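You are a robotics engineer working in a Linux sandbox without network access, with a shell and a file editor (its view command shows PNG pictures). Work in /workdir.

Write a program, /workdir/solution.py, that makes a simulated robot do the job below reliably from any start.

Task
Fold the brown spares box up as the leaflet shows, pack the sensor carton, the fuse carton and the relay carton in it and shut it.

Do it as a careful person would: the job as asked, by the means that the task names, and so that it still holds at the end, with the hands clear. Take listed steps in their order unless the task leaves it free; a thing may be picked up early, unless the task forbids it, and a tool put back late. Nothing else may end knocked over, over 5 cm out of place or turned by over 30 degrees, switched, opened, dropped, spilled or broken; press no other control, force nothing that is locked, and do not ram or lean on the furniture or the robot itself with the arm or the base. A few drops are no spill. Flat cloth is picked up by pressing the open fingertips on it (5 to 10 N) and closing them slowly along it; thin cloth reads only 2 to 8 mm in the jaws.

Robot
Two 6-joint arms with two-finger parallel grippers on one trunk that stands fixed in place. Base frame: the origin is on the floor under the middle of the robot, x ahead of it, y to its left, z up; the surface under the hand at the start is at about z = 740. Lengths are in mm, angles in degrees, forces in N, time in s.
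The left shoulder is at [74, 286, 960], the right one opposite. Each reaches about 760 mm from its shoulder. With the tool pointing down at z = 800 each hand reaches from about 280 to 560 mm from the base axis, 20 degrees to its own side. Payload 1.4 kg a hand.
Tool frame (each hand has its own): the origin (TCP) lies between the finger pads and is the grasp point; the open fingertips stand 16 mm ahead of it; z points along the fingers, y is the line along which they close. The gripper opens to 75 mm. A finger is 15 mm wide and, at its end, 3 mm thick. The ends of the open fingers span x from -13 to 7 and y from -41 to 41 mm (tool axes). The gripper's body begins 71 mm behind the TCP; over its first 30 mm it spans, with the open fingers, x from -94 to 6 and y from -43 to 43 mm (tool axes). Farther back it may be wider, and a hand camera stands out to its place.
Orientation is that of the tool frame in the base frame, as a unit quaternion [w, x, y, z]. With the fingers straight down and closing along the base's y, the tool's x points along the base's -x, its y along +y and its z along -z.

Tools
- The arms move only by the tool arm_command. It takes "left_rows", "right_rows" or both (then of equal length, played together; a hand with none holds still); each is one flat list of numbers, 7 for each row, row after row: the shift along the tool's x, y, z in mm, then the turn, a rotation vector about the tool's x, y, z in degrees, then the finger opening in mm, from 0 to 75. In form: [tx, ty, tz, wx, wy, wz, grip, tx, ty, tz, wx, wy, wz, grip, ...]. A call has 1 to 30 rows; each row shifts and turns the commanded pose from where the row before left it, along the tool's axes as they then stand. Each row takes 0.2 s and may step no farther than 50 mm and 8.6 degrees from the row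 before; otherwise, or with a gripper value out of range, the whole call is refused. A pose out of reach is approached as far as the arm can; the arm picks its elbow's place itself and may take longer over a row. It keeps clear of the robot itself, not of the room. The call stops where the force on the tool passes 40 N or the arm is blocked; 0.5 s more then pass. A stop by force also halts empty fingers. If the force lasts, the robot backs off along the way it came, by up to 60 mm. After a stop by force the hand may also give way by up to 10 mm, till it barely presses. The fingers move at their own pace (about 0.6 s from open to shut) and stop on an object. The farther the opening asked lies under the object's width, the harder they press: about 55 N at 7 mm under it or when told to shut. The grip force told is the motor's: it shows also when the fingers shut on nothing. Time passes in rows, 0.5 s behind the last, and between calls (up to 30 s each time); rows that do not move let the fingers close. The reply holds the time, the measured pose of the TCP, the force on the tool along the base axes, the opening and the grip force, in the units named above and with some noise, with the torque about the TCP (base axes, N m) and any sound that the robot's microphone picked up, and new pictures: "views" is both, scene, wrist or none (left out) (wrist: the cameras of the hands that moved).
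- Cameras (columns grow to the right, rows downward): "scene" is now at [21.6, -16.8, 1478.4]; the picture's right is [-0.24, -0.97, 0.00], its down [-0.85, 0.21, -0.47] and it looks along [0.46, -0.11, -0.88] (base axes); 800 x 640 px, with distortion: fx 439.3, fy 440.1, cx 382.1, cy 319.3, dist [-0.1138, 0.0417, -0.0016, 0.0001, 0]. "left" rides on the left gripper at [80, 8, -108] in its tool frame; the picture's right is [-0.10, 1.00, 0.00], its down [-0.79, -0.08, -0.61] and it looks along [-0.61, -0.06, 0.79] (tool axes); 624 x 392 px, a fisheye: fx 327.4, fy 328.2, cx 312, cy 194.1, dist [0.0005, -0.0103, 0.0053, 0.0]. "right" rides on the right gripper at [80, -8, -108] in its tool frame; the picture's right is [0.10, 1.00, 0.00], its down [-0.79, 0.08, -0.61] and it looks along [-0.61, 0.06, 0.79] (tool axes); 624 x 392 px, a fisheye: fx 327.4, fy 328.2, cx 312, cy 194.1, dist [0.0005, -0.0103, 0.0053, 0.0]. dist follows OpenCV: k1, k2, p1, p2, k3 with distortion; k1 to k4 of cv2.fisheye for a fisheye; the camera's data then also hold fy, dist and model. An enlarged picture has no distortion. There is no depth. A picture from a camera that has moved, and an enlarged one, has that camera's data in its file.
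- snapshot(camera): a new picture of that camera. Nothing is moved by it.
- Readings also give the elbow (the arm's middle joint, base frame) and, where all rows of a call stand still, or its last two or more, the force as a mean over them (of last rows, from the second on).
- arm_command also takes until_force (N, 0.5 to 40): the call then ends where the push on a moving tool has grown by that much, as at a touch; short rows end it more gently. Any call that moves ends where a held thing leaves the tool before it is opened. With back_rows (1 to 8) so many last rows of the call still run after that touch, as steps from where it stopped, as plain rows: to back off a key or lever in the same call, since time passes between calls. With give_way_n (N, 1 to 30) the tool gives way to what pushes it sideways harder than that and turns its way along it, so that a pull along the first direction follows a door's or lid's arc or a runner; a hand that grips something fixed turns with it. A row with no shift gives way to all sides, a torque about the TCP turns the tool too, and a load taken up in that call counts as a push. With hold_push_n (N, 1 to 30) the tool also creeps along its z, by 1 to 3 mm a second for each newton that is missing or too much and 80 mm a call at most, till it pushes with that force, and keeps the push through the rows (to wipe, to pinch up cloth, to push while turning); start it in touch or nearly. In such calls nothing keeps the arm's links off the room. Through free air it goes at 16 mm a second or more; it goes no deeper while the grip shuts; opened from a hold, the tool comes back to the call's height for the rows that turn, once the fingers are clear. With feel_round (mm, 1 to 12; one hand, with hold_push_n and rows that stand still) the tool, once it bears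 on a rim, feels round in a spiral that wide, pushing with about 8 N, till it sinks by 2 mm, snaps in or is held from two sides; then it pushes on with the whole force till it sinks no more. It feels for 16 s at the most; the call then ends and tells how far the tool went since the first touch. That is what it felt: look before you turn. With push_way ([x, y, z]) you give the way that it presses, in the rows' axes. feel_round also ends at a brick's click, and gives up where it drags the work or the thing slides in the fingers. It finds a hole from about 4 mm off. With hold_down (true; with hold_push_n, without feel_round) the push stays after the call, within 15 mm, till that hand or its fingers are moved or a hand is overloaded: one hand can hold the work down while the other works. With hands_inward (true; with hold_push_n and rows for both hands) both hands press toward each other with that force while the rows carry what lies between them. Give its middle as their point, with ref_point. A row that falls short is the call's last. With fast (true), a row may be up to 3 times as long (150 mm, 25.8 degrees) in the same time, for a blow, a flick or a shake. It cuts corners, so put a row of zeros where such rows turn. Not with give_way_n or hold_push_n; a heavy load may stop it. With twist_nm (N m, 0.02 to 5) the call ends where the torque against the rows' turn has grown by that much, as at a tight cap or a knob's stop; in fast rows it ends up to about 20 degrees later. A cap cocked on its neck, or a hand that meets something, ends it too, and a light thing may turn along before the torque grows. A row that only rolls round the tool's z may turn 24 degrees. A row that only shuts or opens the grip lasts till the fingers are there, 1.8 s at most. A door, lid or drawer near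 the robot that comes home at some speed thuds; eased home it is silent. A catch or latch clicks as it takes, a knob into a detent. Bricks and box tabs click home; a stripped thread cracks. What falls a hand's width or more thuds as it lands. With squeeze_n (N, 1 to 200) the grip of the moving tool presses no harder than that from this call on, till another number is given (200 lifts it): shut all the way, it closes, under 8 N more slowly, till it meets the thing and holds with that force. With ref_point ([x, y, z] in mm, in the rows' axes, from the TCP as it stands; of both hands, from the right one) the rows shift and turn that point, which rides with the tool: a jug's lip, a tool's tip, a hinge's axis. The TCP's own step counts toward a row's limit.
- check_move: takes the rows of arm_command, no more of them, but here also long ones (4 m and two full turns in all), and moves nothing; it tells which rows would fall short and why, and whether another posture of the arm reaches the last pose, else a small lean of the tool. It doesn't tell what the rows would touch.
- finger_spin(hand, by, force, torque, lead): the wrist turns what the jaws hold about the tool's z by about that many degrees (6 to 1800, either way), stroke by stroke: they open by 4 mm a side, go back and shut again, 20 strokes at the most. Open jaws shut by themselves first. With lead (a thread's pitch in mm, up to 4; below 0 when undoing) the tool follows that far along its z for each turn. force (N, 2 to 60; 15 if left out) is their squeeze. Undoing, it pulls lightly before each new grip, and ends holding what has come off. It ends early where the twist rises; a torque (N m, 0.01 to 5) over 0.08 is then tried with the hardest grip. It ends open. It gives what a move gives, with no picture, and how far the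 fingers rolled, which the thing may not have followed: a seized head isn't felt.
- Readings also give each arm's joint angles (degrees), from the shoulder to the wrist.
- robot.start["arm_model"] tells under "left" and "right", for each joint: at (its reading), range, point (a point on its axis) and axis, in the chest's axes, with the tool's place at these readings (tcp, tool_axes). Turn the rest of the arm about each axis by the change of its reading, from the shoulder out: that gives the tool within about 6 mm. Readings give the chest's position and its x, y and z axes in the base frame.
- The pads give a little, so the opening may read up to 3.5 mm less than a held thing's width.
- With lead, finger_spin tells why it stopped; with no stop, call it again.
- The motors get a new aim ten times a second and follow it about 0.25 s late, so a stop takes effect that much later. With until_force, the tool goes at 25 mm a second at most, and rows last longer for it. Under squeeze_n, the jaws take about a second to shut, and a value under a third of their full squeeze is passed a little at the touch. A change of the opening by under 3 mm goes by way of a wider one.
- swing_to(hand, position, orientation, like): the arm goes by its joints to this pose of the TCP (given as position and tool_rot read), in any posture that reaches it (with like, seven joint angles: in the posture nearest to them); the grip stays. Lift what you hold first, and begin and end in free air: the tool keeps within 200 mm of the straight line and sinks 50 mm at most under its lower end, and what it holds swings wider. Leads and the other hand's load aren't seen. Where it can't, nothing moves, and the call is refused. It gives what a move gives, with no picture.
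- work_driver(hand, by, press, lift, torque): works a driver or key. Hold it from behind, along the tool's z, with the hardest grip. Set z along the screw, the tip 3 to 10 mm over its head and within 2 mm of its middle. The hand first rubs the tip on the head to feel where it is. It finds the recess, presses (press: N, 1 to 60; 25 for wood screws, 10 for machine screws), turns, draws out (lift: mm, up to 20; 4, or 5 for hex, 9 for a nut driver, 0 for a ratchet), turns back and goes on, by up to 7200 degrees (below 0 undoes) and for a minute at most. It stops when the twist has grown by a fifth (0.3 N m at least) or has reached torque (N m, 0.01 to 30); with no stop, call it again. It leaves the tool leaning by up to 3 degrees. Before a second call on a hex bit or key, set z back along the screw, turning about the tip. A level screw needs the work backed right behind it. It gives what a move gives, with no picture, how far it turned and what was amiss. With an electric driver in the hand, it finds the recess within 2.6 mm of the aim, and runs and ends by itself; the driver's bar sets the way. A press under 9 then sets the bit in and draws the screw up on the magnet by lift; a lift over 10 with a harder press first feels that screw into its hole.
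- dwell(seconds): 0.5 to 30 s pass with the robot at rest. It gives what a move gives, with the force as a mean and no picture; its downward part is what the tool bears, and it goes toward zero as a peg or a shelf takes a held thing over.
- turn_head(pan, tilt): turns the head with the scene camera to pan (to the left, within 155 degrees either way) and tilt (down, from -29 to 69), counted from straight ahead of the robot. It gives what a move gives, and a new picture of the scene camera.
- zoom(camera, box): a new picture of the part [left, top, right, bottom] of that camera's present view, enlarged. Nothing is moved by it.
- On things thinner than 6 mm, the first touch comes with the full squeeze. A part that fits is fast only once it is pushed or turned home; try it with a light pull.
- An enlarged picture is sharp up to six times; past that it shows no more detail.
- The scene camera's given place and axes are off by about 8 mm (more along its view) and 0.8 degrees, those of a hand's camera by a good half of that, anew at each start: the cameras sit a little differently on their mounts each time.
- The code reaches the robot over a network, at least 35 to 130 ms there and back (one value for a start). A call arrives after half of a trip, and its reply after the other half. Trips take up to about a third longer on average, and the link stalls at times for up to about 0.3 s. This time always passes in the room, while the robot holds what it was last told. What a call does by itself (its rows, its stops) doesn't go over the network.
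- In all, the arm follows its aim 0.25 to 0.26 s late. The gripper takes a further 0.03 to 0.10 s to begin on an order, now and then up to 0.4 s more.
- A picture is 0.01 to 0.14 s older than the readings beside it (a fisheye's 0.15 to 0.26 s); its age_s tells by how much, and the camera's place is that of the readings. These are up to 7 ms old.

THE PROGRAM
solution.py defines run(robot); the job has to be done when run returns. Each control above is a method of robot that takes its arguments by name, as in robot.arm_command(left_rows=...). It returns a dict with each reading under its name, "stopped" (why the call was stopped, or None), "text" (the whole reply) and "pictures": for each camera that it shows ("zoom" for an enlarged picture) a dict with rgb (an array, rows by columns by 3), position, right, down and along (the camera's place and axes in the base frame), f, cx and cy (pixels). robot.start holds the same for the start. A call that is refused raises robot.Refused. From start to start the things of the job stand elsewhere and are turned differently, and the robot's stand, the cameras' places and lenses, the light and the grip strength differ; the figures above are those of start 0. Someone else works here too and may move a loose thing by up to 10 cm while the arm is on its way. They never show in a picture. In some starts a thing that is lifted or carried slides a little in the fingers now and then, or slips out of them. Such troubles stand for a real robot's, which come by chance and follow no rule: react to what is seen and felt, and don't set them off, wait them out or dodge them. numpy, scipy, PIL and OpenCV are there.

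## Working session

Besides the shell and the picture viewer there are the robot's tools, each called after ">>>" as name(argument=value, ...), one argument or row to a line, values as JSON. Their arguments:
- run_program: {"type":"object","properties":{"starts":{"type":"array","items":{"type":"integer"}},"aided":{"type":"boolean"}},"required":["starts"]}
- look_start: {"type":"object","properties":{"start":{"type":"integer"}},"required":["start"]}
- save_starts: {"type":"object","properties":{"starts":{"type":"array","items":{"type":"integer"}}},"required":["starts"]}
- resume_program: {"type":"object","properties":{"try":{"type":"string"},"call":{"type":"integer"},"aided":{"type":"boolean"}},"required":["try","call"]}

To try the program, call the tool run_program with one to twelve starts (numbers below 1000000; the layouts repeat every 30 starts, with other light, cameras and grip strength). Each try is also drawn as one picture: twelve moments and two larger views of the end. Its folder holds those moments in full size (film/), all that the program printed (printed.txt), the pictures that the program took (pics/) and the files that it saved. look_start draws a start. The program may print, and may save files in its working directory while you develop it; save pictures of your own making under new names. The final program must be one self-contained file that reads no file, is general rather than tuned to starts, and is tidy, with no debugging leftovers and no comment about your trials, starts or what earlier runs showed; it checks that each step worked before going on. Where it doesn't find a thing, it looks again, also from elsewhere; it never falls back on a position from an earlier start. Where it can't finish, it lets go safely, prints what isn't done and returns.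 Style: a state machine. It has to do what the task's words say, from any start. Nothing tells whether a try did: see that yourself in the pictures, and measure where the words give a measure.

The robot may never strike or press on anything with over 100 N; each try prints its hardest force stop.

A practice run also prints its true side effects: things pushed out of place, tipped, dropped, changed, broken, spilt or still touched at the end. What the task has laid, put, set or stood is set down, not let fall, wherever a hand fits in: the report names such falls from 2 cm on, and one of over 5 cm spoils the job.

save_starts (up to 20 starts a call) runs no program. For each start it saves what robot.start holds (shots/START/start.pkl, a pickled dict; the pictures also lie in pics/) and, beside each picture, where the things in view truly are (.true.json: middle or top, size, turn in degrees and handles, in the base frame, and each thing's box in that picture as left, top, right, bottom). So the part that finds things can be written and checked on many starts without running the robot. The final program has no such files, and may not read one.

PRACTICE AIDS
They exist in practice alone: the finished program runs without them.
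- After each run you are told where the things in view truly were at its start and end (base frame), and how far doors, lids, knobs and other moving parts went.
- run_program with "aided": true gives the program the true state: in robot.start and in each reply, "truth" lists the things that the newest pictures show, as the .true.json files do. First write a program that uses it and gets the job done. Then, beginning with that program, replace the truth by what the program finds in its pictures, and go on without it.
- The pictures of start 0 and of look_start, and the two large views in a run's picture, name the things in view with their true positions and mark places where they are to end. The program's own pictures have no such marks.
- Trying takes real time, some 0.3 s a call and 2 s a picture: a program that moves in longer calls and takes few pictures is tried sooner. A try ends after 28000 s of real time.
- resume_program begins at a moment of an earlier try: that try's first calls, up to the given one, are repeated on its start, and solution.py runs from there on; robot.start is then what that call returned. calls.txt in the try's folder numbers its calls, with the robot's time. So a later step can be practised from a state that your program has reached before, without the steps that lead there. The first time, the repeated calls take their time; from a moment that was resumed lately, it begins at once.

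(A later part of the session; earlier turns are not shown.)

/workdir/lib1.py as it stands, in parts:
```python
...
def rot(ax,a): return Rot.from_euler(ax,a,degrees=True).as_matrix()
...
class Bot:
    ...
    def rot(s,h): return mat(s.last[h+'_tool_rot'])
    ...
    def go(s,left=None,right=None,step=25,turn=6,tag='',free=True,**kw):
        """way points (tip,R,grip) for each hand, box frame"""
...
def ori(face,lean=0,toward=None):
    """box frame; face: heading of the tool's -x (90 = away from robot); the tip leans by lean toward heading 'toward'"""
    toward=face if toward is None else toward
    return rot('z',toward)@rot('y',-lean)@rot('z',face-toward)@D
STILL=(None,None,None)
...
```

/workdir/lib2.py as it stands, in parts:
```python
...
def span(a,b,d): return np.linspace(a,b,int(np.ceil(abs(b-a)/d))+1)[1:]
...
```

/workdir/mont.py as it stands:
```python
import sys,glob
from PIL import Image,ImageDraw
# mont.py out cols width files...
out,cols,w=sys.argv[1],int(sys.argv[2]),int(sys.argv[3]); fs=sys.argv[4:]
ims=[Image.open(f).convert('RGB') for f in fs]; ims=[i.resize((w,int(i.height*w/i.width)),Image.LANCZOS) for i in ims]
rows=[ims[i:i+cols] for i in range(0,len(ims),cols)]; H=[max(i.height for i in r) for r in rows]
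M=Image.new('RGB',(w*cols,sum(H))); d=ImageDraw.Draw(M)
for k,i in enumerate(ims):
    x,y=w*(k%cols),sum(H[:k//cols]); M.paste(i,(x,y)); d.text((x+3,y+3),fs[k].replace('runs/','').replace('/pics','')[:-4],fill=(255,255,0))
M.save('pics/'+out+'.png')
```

```bash
cd /workdir && ls && cat lib1.py
```

```text
cam.py
ck.sh
e1.py
e2.py
e3.py
e4.py
e5.py
e6.py
e7.py
geo.py
kin.py
kin2.py
lib0.py
lib1.py
lib2.py
m.sh
mont.py
pics
rect.py
runs
shots
solution.py
start0
stop.txt
summ.py
t.py
import numpy as np, json, pickle, time, cv2
from scipy.spatial.transform import Rotation as Rot
np.set_printoptions(precision=1,suppress=True,linewidth=200)
def quat(R):
    x,y,z,w=Rot.from_matrix(R).as_quat(); return [w,x,y,z]
def mat(q): return Rot.from_quat([q[1],q[2],q[3],q[0]]).as_matrix()
def rot(ax,a): return Rot.from_euler(ax,a,degrees=True).as_matrix()
def rotvec(R): return Rot.from_matrix(R).as_rotvec(degrees=True)
D=np.diag([-1.,1,-1])
def down(yaw=0): return rot('z',yaw)@D
SH={'left':np.array([60.,300,960]),'right':np.array([60.,-300,960])}
def fk(h,q):
    """q: base yaw (about +z), three pitches, wrist swing, roll; degrees"""
    R=rot('z',q[0]); p=SH[h]+R@[20,0,0]
    R=R@rot('y',q[1]); p=p+R@[0,0,264]
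    R=R@rot('y',q[2]-90); p=p+R@[245,0,60]
    R=R@rot('y',q[3]); p=p+R@[74,0,0]
    R=R@rot('z',q[4])@rot('x',q[5])@rot('y',90)
    return p+R@[44,0,166.3],R
def ik(h,p,R):
    w=p-R@[44,0,166.3]-SH[h]
    q0=np.degrees(np.arctan2(w[1],w[0]))
    pitch,q4,q5=Rot.from_matrix(rot('z',-q0)@R@rot('y',-90)).as_euler('YZX',degrees=True)
    if pitch<-90: pitch+=360
    r=np.hypot(w[0],w[1])-20-74*np.cos(np.radians(pitch)); z=w[2]+74*np.sin(np.radians(pitch))
    a,b,d=264,np.hypot(245,60),np.hypot(r,z)
    q1=np.degrees(np.arctan2(r,z)-np.arccos(np.clip((a*a+d*d-b*b)/(2*a*d),-1,1)))
    q2=180+np.degrees(np.arctan2(60,245)-np.arccos(np.clip((a*a+b*b-d*d)/(2*a*b),-1,1)))
    return np.array([q0,q1,q2,pitch+90-q1-q2,q4,q5])
BAND={'left':np.array([.45,1.0,.85,.9,.85,.85]),'right':np.array([.33,1.0,.85,.9,.85,.85])}
BIAS={'left':np.array([-.08,.14,.15,.08,.1,0]),'right':np.array([.05,.3,-.12,.33,0,0])}
KP=np.array([85,85,90,25,22,10])
LO=np.array([-148,-88,2,-88,-88,-118]);HI=np.array([148,118,175,88,88,118])
def jac(h,q,ahead=0):
    p,R=fk(h,q); J=np.zeros((6,6))
    for j in range(6):
        p1,R1=fk(h,q+np.eye(6)[j]*.01); J[:3,j]=(p1-p+ahead*(R1-R)[:,2])/1000/np.radians(.01); J[3:,j]=rotvec(R1@R.T)/.01
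    return J
class Bot:
    def __init__(s,robot):
        s.r=robot; s.last=robot.start; s.p={}; s.R={}; s.g={}; s.cp={}; s.cR={}; s.dir={}; s.log=[]; s.F={}; s.n=0
        for h in SH: s.sync(h); s.g[h]=s.last[h+'_grip_width'] if s.last[h+'_gripper_force']<5 else 0
        s.cam=robot.start['pictures'].get('scene'); s.Bc=np.array([0,0,0.]); s.BR=np.eye(3); s.ang={}
        if s.last.get('truth'): s.truth(s.last); s.frame()
    def sync(s,h):
        s.cp[h]=s.p[h]=s.pos(h); s.cR[h]=s.R[h]=s.rot(h); s.dir[h]=np.zeros(6); s.F[h]=np.zeros(3)
    def pos(s,h): return np.array(s.last[h+'_position'])
    def rot(s,h): return mat(s.last[h+'_tool_rot'])
    def tip(s,h): return s.pos(h)+16*s.rot(h)[:,2]
    def ctip(s,h): return s.p[h]+16*s.R[h][:,2]
    def inb(s,p): return s.BR.T@(p-s.Bc)
    def go(s,left=None,right=None,step=25,turn=6,tag='',free=True,**kw):
        """way points (tip,R,grip) for each hand, box frame"""
        W={h:w for h,w in (('left',left),('right',right)) if w is not None}
        W={h:([w] if isinstance(w,tuple) else w) for h,w in W.items()}
        rows={h:[] for h in W}
        qp={h:ik(h,s.p[h],s.R[h]) for h in W}
        for i in range(max(len(w) for w in W.values())):
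            n=1; T={}
            for h,w in W.items():
                t,R,g,*F=w[min(i,len(w)-1)]; F=s.BR@F[0] if F else (s.F[h] if t is None else np.zeros(3))
                R=s.R[h] if R is None else s.BR@R; g=s.g[h] if g is None else g
                t=s.ctip(h) if t is None else s.B(*t)
                rv=rotvec(s.R[h].T@R)
                n=max(n,int(np.ceil(np.linalg.norm(t-s.ctip(h))/step)),int(np.ceil(np.linalg.norm(rv)/turn)))
                T[h]=(s.ctip(h),t,s.R[h].copy(),rv,s.g[h],g,s.F[h],F); n=max(n,int(np.ceil(np.linalg.norm(F-s.F[h])/8)))
            for k in range(1,n+1):
                C={}
                for h,(t0,t,R0,rv,g0,g,F0,F) in T.items():
                    R=R0@Rot.from_rotvec(rv*k/n,degrees=True).as_matrix(); p=t0+(t-t0)*k/n-16*R[:,2]
                    q=ik(h,p,R); dq=q-qp[h]; qp[h]=q
                    if (q<LO).any() or (q>HI).any(): print('   LIMIT',h,q)
                    s.dir[h]=np.clip(s.dir[h]+dq/.12,-1,1)
                    s.F[h]=F0+(F-F0)*k/n; e=np.degrees(jac(h,q,16)[:3].T@s.F[h]/KP) if s.F[h].any() else 0
                    C[h]=fk(h,q+e+BAND[h]*s.dir[h]-BIAS[h]); s.p[h]=p; s.R[h]=R; s.g[h]=g0+(g-g0)*k/n
                m=max(max(int(np.linalg.norm(C[h][0]-s.cp[h])/49.5),int(np.linalg.norm(rotvec(s.cR[h].T@C[h][1]))/8.5)) for h in C)+1
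                for h,(p,R) in C.items():
                    rv=rotvec(s.cR[h].T@R)/m; d=(p-s.cp[h])/m
                    for _ in range(m):
                        rows[h].append([*(s.cR[h].T@d),*rv,min(75,max(0,s.g[h]))]); s.cp[h]=s.cp[h]+d; s.cR[h]=s.cR[h]@Rot.from_rotvec(rv,degrees=True).as_matrix()
        N=len(next(iter(rows.values())))
        for a in range(0,N,30):
            k=dict(kw)
            if a+30<N: k.pop('views',None)
            s.last=s.r.arm_command(**{h+'_rows':[float(x) for r in rows[h][a:a+30] for x in r] for h in rows},**k); s.n+=1
            s.extra()
            if s.last['stopped']:
                for h in rows: s.sync(h)
                break
        s.log.append({h:(ik(h,s.cp[h],s.cR[h]),ik(h,s.pos(h),s.rot(h)),s.dir[h].copy(),tag,s.last[h+'_force']+s.last[h+'_torque']) for h in rows})
        s.show(tag,rows)
        return s.last
    def extra(s):
        for l in s.last['text'].split('\n'):
            if not l.startswith(('t:','left_','right_','chest','head','stops so','left joints','right joints')): print('   !',l[:300])
    def show(s,tag,hs=('left','right')):
        if tag is None: return
        for h in hs:
            print(f"{s.n} {tag:6s} t{s.last['t']} {h[0]} tip",s.inb(s.tip(h)),'err',s.BR.T@(s.tip(h)-s.ctip(h)),'F',s.BR.T@np.array(s.last[h+'_force']),'g',s.last[h+'_grip_width'])
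        if s.last.get('truth') and s.last.get('pictures'): s.truth(s.last)
    def truth(s,r):
        o=[]
        for t in r['truth']:
            n=t['name'].replace('brown spares box','').strip()
            if n=='': s.box=t; o.append(f"box {t['centre']} {t['yaw']} tilt {t['tilt']}")
            elif 'now' in t: k=''.join(w[0] for w in n.split()).upper(); s.ang[k]=t['now']; o+=[k+f"={t['now']:.0f}"]*(abs(t['now'])>1)
        o=' '.join(sorted(o)).replace('.0','')
        if o!=getattr(s,'lo',''): print('      ',o)
        s.lo=o
    def frame(s):
        s.Bc=np.array([*s.box['centre'][:2],740.]); s.BR=rot('z',s.box['yaw'])
    def B(s,x,y,z): return s.Bc+s.BR@np.array([x,y,z],float)
    def zoom(s,P=(0,0,0),half=90):
        c=s.cam; d=s.B(*P)-c['position']; x=d@c['right']/(d@c['along']); y=d@c['down']/(d@c['along']); r2=x*x+y*y; k=1+c['dist'][0]*r2+c['dist'][1]*r2*r2
        u=c['cx']+c['f']*x*k; v=c['cy']+c['fy']*y*k
        r=s.r.zoom(camera='scene',box=[int(max(0,u-half*1.25)),int(max(0,v-half)),int(min(800,u+half*1.25)),int(min(640,v+half))]); s.n+=1
        if r.get('truth'): s.truth(r)
        return r
def ori(face,lean=0,toward=None):
    """box frame; face: heading of the tool's -x (90 = away from robot); the tip leans by lean toward heading 'toward'"""
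    toward=face if toward is None else toward
    return rot('z',toward)@rot('y',-lean)@rot('z',face-toward)@D
STILL=(None,None,None)
def at(P,R,g,loc,F=None):
    """way point that puts the tool point loc (from the middle of the tips) at P"""
    t=np.array(P,float)-R@np.array(loc,float)
    return (t,R,g) if F is None else (t,R,g,F)
def tilt(face,ax,ay):
    """tip leans by ay toward +y, then by ax toward +x, all before the turn from face 180"""
    return rot('z',face-180)@rot('y',-ax)@rot('x',ay)@ori(180)
def project(c,P):
    d=np.asarray(P,float)-c['position']; X,Y,Z=d@c['right'],d@c['down'],d@c['along']
    m=c.get('model'); k=c.get('dist')
    if m=='fisheye':
        r=np.hypot(X,Y)+1e-9; t=np.arctan2(r,Z); t2=t*t; s=t*(1+t2*(k[0]+t2*(k[1]+t2*(k[2]+t2*k[3]))))/r; x,y=X*s,Y*s
    else:
        x,y=X/Z,Y/Z
        if m:
            r2=x*x+y*y; s=1+r2*(k[0]+r2*(k[1]+r2*k[4])); x,y=x*s+2*k[2]*x*y+k[3]*(r2+2*x*x),y*s+k[2]*(r2+2*y*y)+2*k[3]*x*y
    return np.stack([c['cx']+c['f']*x,c['cy']+c.get('fy',c['f'])*y],-1)
def tipzoom(b,h,y,half=32):
    s=1 if h=='left' else -1
    c=dict(position=np.array([80,8*s,-108]),right=np.array([-.1*s,1,0]),down=np.array([-.79,-.08*s,-.61]),along=np.array([-.61,-.06*s,.79]),f=327,cx=312,cy=194,model='fisheye',dist=[0,0,0,0])
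    u,v=project(c,[5,y,14]); r=b.r.zoom(camera=h,box=[int(u-half*1.6),int(v-half),int(u+half*1.6),int(v+half)]); b.n+=1
    if r.get('truth'): b.truth(r)
```

```bash
cd /workdir && cat lib2.py e7.py ck.sh m.sh; ls runs | tail -5; cat stop.txt resume.txt
```

```text
def mirror(pts): return [(-x,y) for x,y in pts[::-1]]
def sym(pts): return pts+mirror(pts)
PANELS={'F':(None,(0,0),0,sym([(101.5,-71.5),(101.5,71.5)])),
 'FW':('F',(0,-71.5),270,sym([(102.5,-109.7),(102.5,-71.5)])),
 'WT':('FW',(0,-109.7),270,sym([(98.5,-116.4),(98.5,-109.7)])),
 'IW':('WT',(0,-116.4),270,sym([(96,-152.5),(98.5,-116.4)])),
 'BW':('F',(0,71.5),90,sym([(101,71.5),(101,109.8)])),
 'L':('BW',(0,109.8),90,sym([(97,109.8),(97,242.7)])),
 'LF':('L',(0,242.7),90,sym([(91.5,242.7),(80,273)]))}
for _n,_s in (('R',1),('L',-1)):
    _m=(lambda p:p) if _s>0 else mirror
    PANELS[_n+'S']=('F',(101.5*_s,0),90-90*_s,_m([(101.5,-68.2),(139.8,-68.2),(139.8,68.2),(101.5,68.2)]))
    PANELS[_n+'FE']=(_n+'S',(0,-68.2),270,_m([(104.5,-116.5),(128.5,-116.5),(138.5,-96.5),(138.5,-68.2),(104.5,-68.2)]))
    PANELS[_n+'BE']=(_n+'S',(0,68.2),90,_m([(104.5,68.2),(138.5,68.2),(138.5,94),(128.5,114),(104.5,114)]))
    PANELS[_n+'LW']=('L',(97*_s,0),90-90*_s,_m([(97,116),(108,120),(119,132),(127,148),(127,224),(97,236)]))
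def head(a): return np.array([np.cos(np.radians(a)),np.sin(np.radians(a)),0])
def about(p,axis,a):
    T=np.eye(4); T[:3,:3]=Rot.from_rotvec(np.array(axis,float)*a,degrees=True).as_matrix(); T[:3,3]=p-T[:3,:3]@p; return T
def shift(*p):
    T=np.eye(4); T[:3,3]=p; return T
def panel(n,ang):
    par,piv,out,_=PANELS[n]
    return np.eye(4) if par is None else panel(par,ang)@about(np.array([*piv,1.5]),head(out-90),ang.get(n,0))
def pinch(T,x,y,heading,up,g=0,F=None,back=0):
    """tips at (x,y) of a panel, tool z along heading in its plane, tool y along up*normal"""
    z=head(heading); yy=np.array([0,0,up*1.]); R=T[:3,:3]@np.stack([np.cross(yy,z),yy,z],1)
    t=(T@[x,y,1.5,1])[:3]-back*R[:,2]
    return (t,R,g) if F is None else (t,R,g,F)
def span(a,b,d): return np.linspace(a,b,int(np.ceil(abs(b-a)/d))+1)[1:]
HAND={1:'right',-1:'left'}; NM={1:'R',-1:'L'}
def mir(s,w):
    """a way point of the right hand, mirrored for the left when s<0"""
    if isinstance(w,list): return [mir(s,x) for x in w]
    if s>0: return w
    M=np.diag([-1.,1,1]); t,R,g,*F=w
    return (None if t is None else M@t,None if R is None else M@R@np.diag([1.,-1,1]),g,*[M@f for f in F])
def go(b,s,a=None,o=None,**kw):
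    return b.go(**{HAND[k*s]:mir(s,w) for k,w in ((1,a),(-1,o)) if w is not None},**kw)
def stages(robot,L):
    b=Bot(robot); i0=0; stop=open('/workdir/stop.txt').read().split()
    if robot.start.get('t',1)>0:
        f=open('/workdir/resume.txt').read().strip(); b.__dict__.update(pickle.load(open(f,'rb'))); i0=[s.__name__ for s in L].index(f.split('ck_')[1][:-4])+1
    for st in L[i0:]:
        print('==',st.__name__); st(b); b.go(left=[STILL],tag=None)
        pickle.dump({k:v for k,v in b.__dict__.items() if k not in('r','last','log')},open(f'ck_{st.__name__}.pkl','wb')); open('ck.txt','a').write(f"{st.__name__} {b.last['t']}\n")
        if st.__name__ in stop: break
def tiltup(b):
    H=ori(90,30,180); X=-139.8; Y=35; g=40; R=ori(90,6,0)
    def A(P,R,g,F=None): return at(P,R,g,(0,g/2,0),F)
    b.go(left=A([X-8,Y,20],R,g),right=([118,Y,20],H,0),tag=None)
    b.go(left=[A([X-3,Y,0],R,g),A([X-3,Y,0],R,g,[0,0,-6])],right=[([118,Y,3],H,0),([118,Y,3],H,0,[0,0,-10])],tag=None,step=8)
    b.go(left=A([X-3,Y,0],R,g,[4,0,-6]),right=([111,Y,3],H,0,[-10,0,-10]),tag=None,step=5)
    b.go(left=[A([X-3,Y,0],R,g,[12,0,-f]) for f in (6,6,5,4,3,2,1,0)],right=(None,None,None,[-9,0,-16]),tag=None,step=5)
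    def w(a,N=12,r=241):
        c,s=np.cos(np.radians(a)),np.sin(np.radians(a))
        return A([98.5-r*c,Y,r*s],R,g,[N*c,0,-N*s])
    b.go(left=[w(a) for a in [*span(0,3,.5),*span(3,20,.8)]],tag='a20',views='wrist')
    b.go(left=[w(a) for a in span(20,42,1)],tag='a42',views='wrist')
    b.go(left=[w(a,8) for a in span(42,18,1.5)]+[w(18,4),w(18,0),w(18,0,265)],tag='down',views='both')
def side_w(a,g=0,h=3,back=0,T=np.eye(4)):
    return pinch(T@shift(0,0,h)@panel('RS',{'RS':a}),113,5,160,1,g,back=back)
def leftside(b):
    s=-1; t=b.box['tilt']; b.frame(); b.Bc-=b.BR[:,0]*101.5*(1-np.cos(np.radians(t)))
    T=about(np.array([-101.5,0,1.5]),[0,-1,0],t); a=35-t
    go(b,s,[side_w(a,40,-9,45,T),side_w(a,40,-9,0,T)],tag='over',views='wrist',step=15)
    go(b,s,[side_w(a,g,h,0,T) for g,h in ((30,-8),(20,-6),(10,-4),(0,-2),(0,0),(0,0))],tag='pinch',views='wrist')
    b.go(right=[(None,None,None,[0,0,-3]),(b.inb(b.tip('right'))+[10,0,40],None,0),([220,0,100],None,0)],tag=None)
    a0=35
    for top in (70,115):
        go(b,s,[side_w(a0)]*3+[side_w(x) for x in span(a0,top,5)],tag=f'{top}',views='wrist'); a0=top-22
        go(b,s,[side_w(x) for x in span(top,a0,5)]+[side_w(a0,30,0)]*3,tag='rel',views='wrist')
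    b.r.dwell(seconds=20); b.go(left=[STILL],tag='wait',views='wrist')
def run(robot): stages(robot,[tiltup,leftside])
#!/bin/bash
# ck.sh stop [run stage]: build solution.py; with run+stage print the call to resume from
cd /workdir; cat lib1.py lib2.py ${EXP:-e7.py} > solution.py; echo $1 > stop.txt
if [ -n "$2" ]; then R=$(ls -d runs/$2*); echo /workdir/$R/ck_$3.pkl > resume.txt; T=$(grep "^$3 " $R/ck.txt | cut -d' ' -f2); echo $R $(grep " $T s arm" $R/calls.txt); fi
#!/bin/bash
# m.sh cols width first count [pattern] : montage of last run's pictures
R=${RUN:-$(ls -d runs/* | tail -1)}; python3 mont.py a $1 $2 $(ls $R/pics/*${5}*.png | grep -v /000_ | tail -n +$3 | head -$4)
028_start9
029_start9
030_start9
031_start9
032_start9
nonecat: resume.txt: No such file or directory
```

View /workdir/pics/leaf.png

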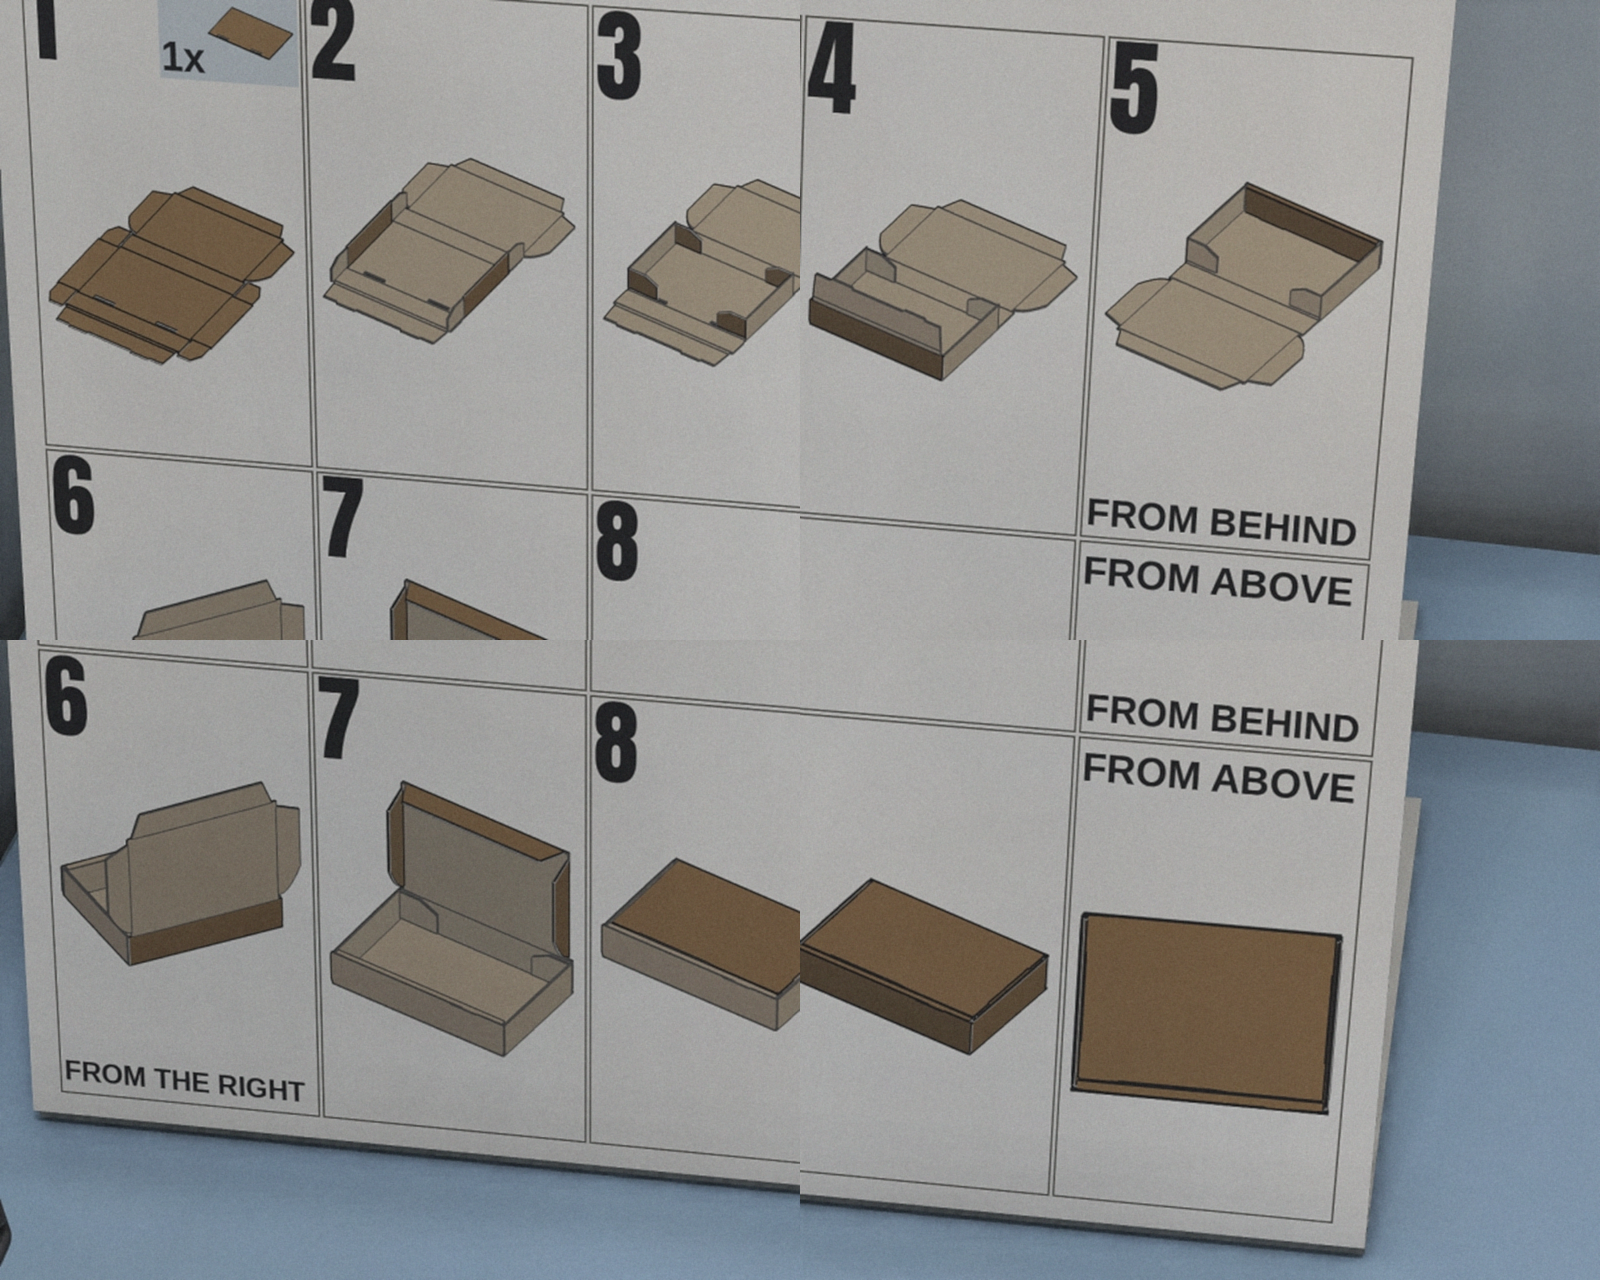

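View /workdir/start0/pics/000_scene.png

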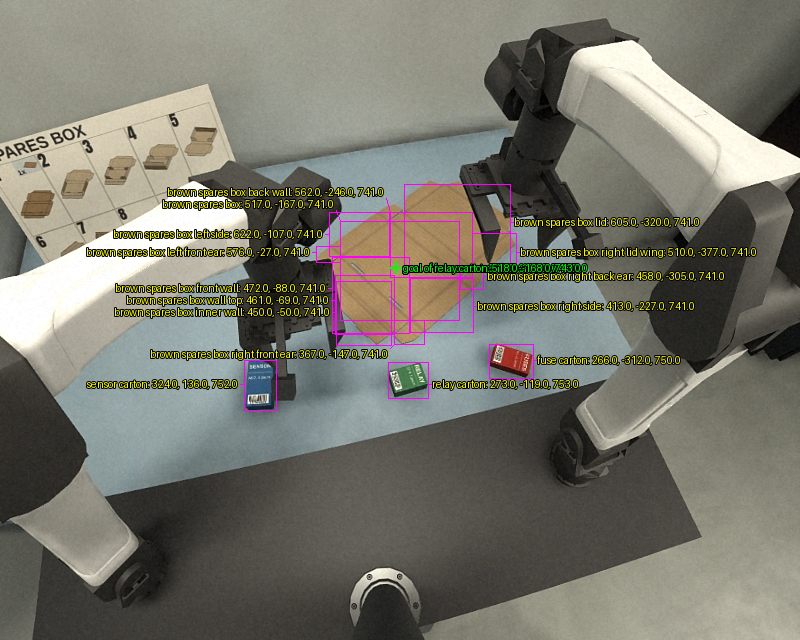

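>>> run_program(
  starts=[9],
  aided=true,
)

```text
start 9: the program ran to its end; ended at 65 s after 18 calls; force stops 1, the hardest at 40 N; side effects: spares box left side is still touched; picture: runs/033_start9/film.png
truly, at the start (base frame, mm): brown spares box middle [382.0, -9.0, 741.0], turned -100.0 degrees; sensor carton middle [440.0, 360.0, 752.0], turned -113.0 degrees; brown spares box inside top [383.0, -9.0, 743.0], turned -100.0 degrees; fuse carton middle [457.0, -315.0, 750.0], turned -175.0 degrees; relay carton middle [311.0, -227.0, 753.0], turned 16.0 degrees; brown spares box left front ear middle [312.0, 126.0, 741.0], turned to 0.0 degrees (shut 90.0, open 0.0); brown spares box front wall middle [292.0, 7.0, 741.0], turned to -0.0 degrees (shut 90.0, open 0.0); brown spares box left side middle [403.0, 110.0, 741.0], turned to 0.0 degrees (shut 90.0, open 0.0); brown spares box wall top middle [270.0, 11.0, 741.0], turned to -0.0 degrees (shut 90.0, open 0.0); brown spares box inner wall middle [249.0, 15.0, 741.0], turned to -0.0 degrees (shut 90.0, open 0.0); brown spares box left back ear middle [491.0, 94.0, 741.0], turned to 0.0 degrees (shut 90.0, open 0.0); brown spares box back wall middle [471.0, -24.0, 741.0], turned to -0.0 degrees (shut 90.0, open 0.0); brown spares box right front ear middle [271.0, -111.0, 741.0], turned to 0.0 degrees (shut 90.0, open 0.0); brown spares box right side middle [361.0, -127.0, 741.0], turned to 0.0 degrees (shut 90.0, open 0.0); brown spares box right back ear middle [449.0, -143.0, 741.0], turned to 0.0 degrees (shut 90.0, open 0.0); brown spares box left lid wing middle [577.0, 70.0, 741.0], turned to 0.0 degrees (shut 90.0, open 0.0)
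truly, at the end (base frame, mm): brown spares box middle [384.0, -10.0, 741.0], turned -100.0 degrees; sensor carton middle [440.0, 360.0, 752.0], turned -113.0 degrees; brown spares box inside top [385.0, -10.0, 743.0], turned -100.0 degrees; fuse carton middle [457.0, -315.0, 750.0], turned -175.0 degrees; relay carton middle [311.0, -227.0, 753.0], turned 16.0 degrees; brown spares box left side middle [405.0, 109.0, 741.0], turned to 0.0 degrees (shut 90.0, open 0.0); brown spares box left front ear middle [315.0, 125.0, 742.0], turned to 0.4 degrees (shut 90.0, open 0.0); brown spares box left back ear middle [494.0, 93.0, 742.0], turned to 0.1 degrees (shut 90.0, open 0.0); brown spares box front wall middle [294.0, 6.0, 742.0], turned to 0.2 degrees (shut 90.0, open 0.0); brown spares box back wall middle [473.0, -26.0, 741.0], turned to 0.0 degrees (shut 90.0, open 0.0); brown spares box wall top middle [272.0, 10.0, 742.0], turned to -0.0 degrees (shut 90.0, open 0.0); brown spares box right side middle [363.0, -128.0, 745.0], turned to 9.9 degrees (shut 90.0, open 0.0); brown spares box inner wall middle [251.0, 14.0, 742.0], turned to -0.0 degrees (shut 90.0, open 0.0); brown spares box right back ear middle [451.0, -144.0, 745.0], turned to 0.4 degrees (shut 90.0, open 0.0); brown spares box right front ear middle [272.0, -112.0, 745.0], turned to 0.1 degrees (shut 90.0, open 0.0); brown spares box left lid wing middle [579.0, 68.0, 741.0], turned to 0.0 degrees (shut 90.0, open 0.0)
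truly, parts that move: brown spares box left front ear turns from 90 (shut) to 0 (open) degrees: 0 at the start, 0 to 0.4 on the way, 0.4 at the end; brown spares box front wall turns from 90 (shut) to 0 (open) degrees: -0 at the start, -0 to 0.3 on the way, 0.2 at the end; brown spares box left side turns from 90 (shut) to 0 (open) degrees: 0 at the start, 0 to 4 on the way, 0 at the end; brown spares box wall top turns from 90 (shut) to 0 (open) degrees: -0 at the start, -0 to -0 on the way, -0 at the end; brown spares box inner wall turns from 90 (shut) to 0 (open) degrees: -0 at the start, -0 to -0 on the way, -0 at the end; brown spares box left back ear turns from 90 (shut) to 0 (open) degrees: 0 at the start, 0 to 0.1 on the way, 0.1 at the end; brown spares box back wall turns from 90 (shut) to 0 (open) degrees: -0 at the start, -0 to 10 on the way, 0 at the end; brown spares box right front ear turns from 90 (shut) to 0 (open) degrees: 0 at the start, 0 to 0.1 on the way, 0.1 at the end
       box [382, -9, 741] -100 tilt 0
== tiltup
5 a20    t13.9 l tip [-108.4   32.9   74.6] err [ -0.4  -2.1 -10. ] F [-9.6  0.7 -2.2] g 40.6
       BW=4 LS=3 RLW=2 RS=16 box [382, -3, 771] -100 tilt 17
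6 a42    t19.0 l tip [-67.3  30.8 152.7] err [ -6.6  -4.2 -10.6] F [-9.5 -8.7  0.9] g 40.6
       BW=10 L=4 LS=4 RLW=4 RS=37 box [378, -20, 804] -99 tilt 38
7 down   t23.5 l tip [-134.5   32.7   77.1] err [-0.8 -2.3 -6.9] F [ 1.9  8.2 -0.8] g 40.0
       LS=1 RLW=2 RS=3 box [383, 2, 746] -99 tilt 3
== leftside
   ! stopped in row 13 (left hand): the force on the tool passed its limit at 40 N (the readings are from after the stop); the commanded pose is now the measured one
9 over   t27.6 l tip [-131.1   -0.3   18.6] err [0. 0. 0.] F [-0.1  1.6 -0.3] g 39.9
       LS=1 RLW=2 RS=3 box [383, 3, 746] -99 tilt 2
10 pinch  t29.4 l tip [-112.    -4.    12.6] err [-1.4 -9.  -6.2] F [-2.4  3.7 -4. ] g 0.0
       RLW=1 RS=10 box [383, -11, 742] -100 tilt 0
12 70     t34.5 l tip [-100.9    3.    16.7] err [ 4.6 -2.   1.4] F [-0.9 -0.6 -3.9] g 0.0
       RS=10 box [383, -11, 742] -100 tilt 0
13 rel    t36.7 l tip [-108.1    4.6   16.3] err [ 1.1 -0.4  6.2] F [ 0.  -0.1  5.8] g 29.9
       RS=10 box [384, -10, 742] -100 tilt 0
14 115    t40.8 l tip [-93.6   2.6  14.5] err [ 3.  -2.4 -0.4] F [-4.9 -4.8  0.9] g 0.0
15 rel    t43.0 l tip [-101.8    0.7    9.8] err [-0.9 -4.3 -3.2] F [1.2 1.5 1.3] g 30.0
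       RS=10 box [384, -10, 741] -100 tilt 0
16 wait   t64.4 l tip [-102.4    0.3    9.1] err [-1.5 -4.7 -3.8] F [0.6 1.1 3.2] g 30.0
```

```bash
cd /workdir && cat runs/033_start9/calls.txt | tail -5 | cut -c1-150; ./m.sh 3 520 1 9; cat > e8.py <<'E'
def run(robot):
    b=Bot(robot); b.Bc=np.array([384,-10,740.]); b.BR=rot('z',-100)
    H=ori(90,35,0)
    R=ori(90,30,180); Y=30
    def w(a,r=33,R=R):
        c,s=np.cos(np.radians(a)),np.sin(np.radians(a))
        return ([101.5+r*c+3*s,Y,max(0,1.5+r*s-3*c)],R,0)
    b.go(left=[([-100,0,60],H,0),([30,0,40],H,0),([30,0,3],H,0),([30,0,3],H,0,[0,0,-20])],right=[([155,Y,40],R,0),([155,Y,10],R,0),([152,Y,0],R,0),([152,Y,0],R,0,[0,0,-4])],tag='hold',views='wrist')
    b.go(right=[([140,Y,0],R,0,[-5,0,-4]),([138,Y,0],R,0,[-8,0,-4]),([138,Y,0],R,0,[-8,0,0])],tag='in',views='wrist',step=4)
    b.go(right=[(*w(a),[-6,0,3]) for a in span(10,60,4)],tag='60',views='wrist')
    b.go(right=[w(a) for a in span(60,10,8)],tag='rel',views='wrist')
    R2=ori(90,45,180)
    for top in (90,120,150):
        b.go(right=[w(a,30,R2) for a in span(10,top,6)]+[(*w(top,30,R2),5*np.array([-np.sin(np.radians(top)),0,np.cos(np.radians(top))]))],tag=str(top),views='wrist')
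        b.go(right=[w(a,30,R2) for a in span(top,15,10)],tag='rel',views='wrist')
    b.r.dwell(seconds=20); b.go(right=[STILL],tag='wait',views='wrist')
E
EXP=e8.py ./ck.sh none
```

```text
14 40.8 s arm_command
15 43.0 s arm_command
16 63.6 s dwell
17 64.4 s arm_command
18 65.2 s arm_command
```

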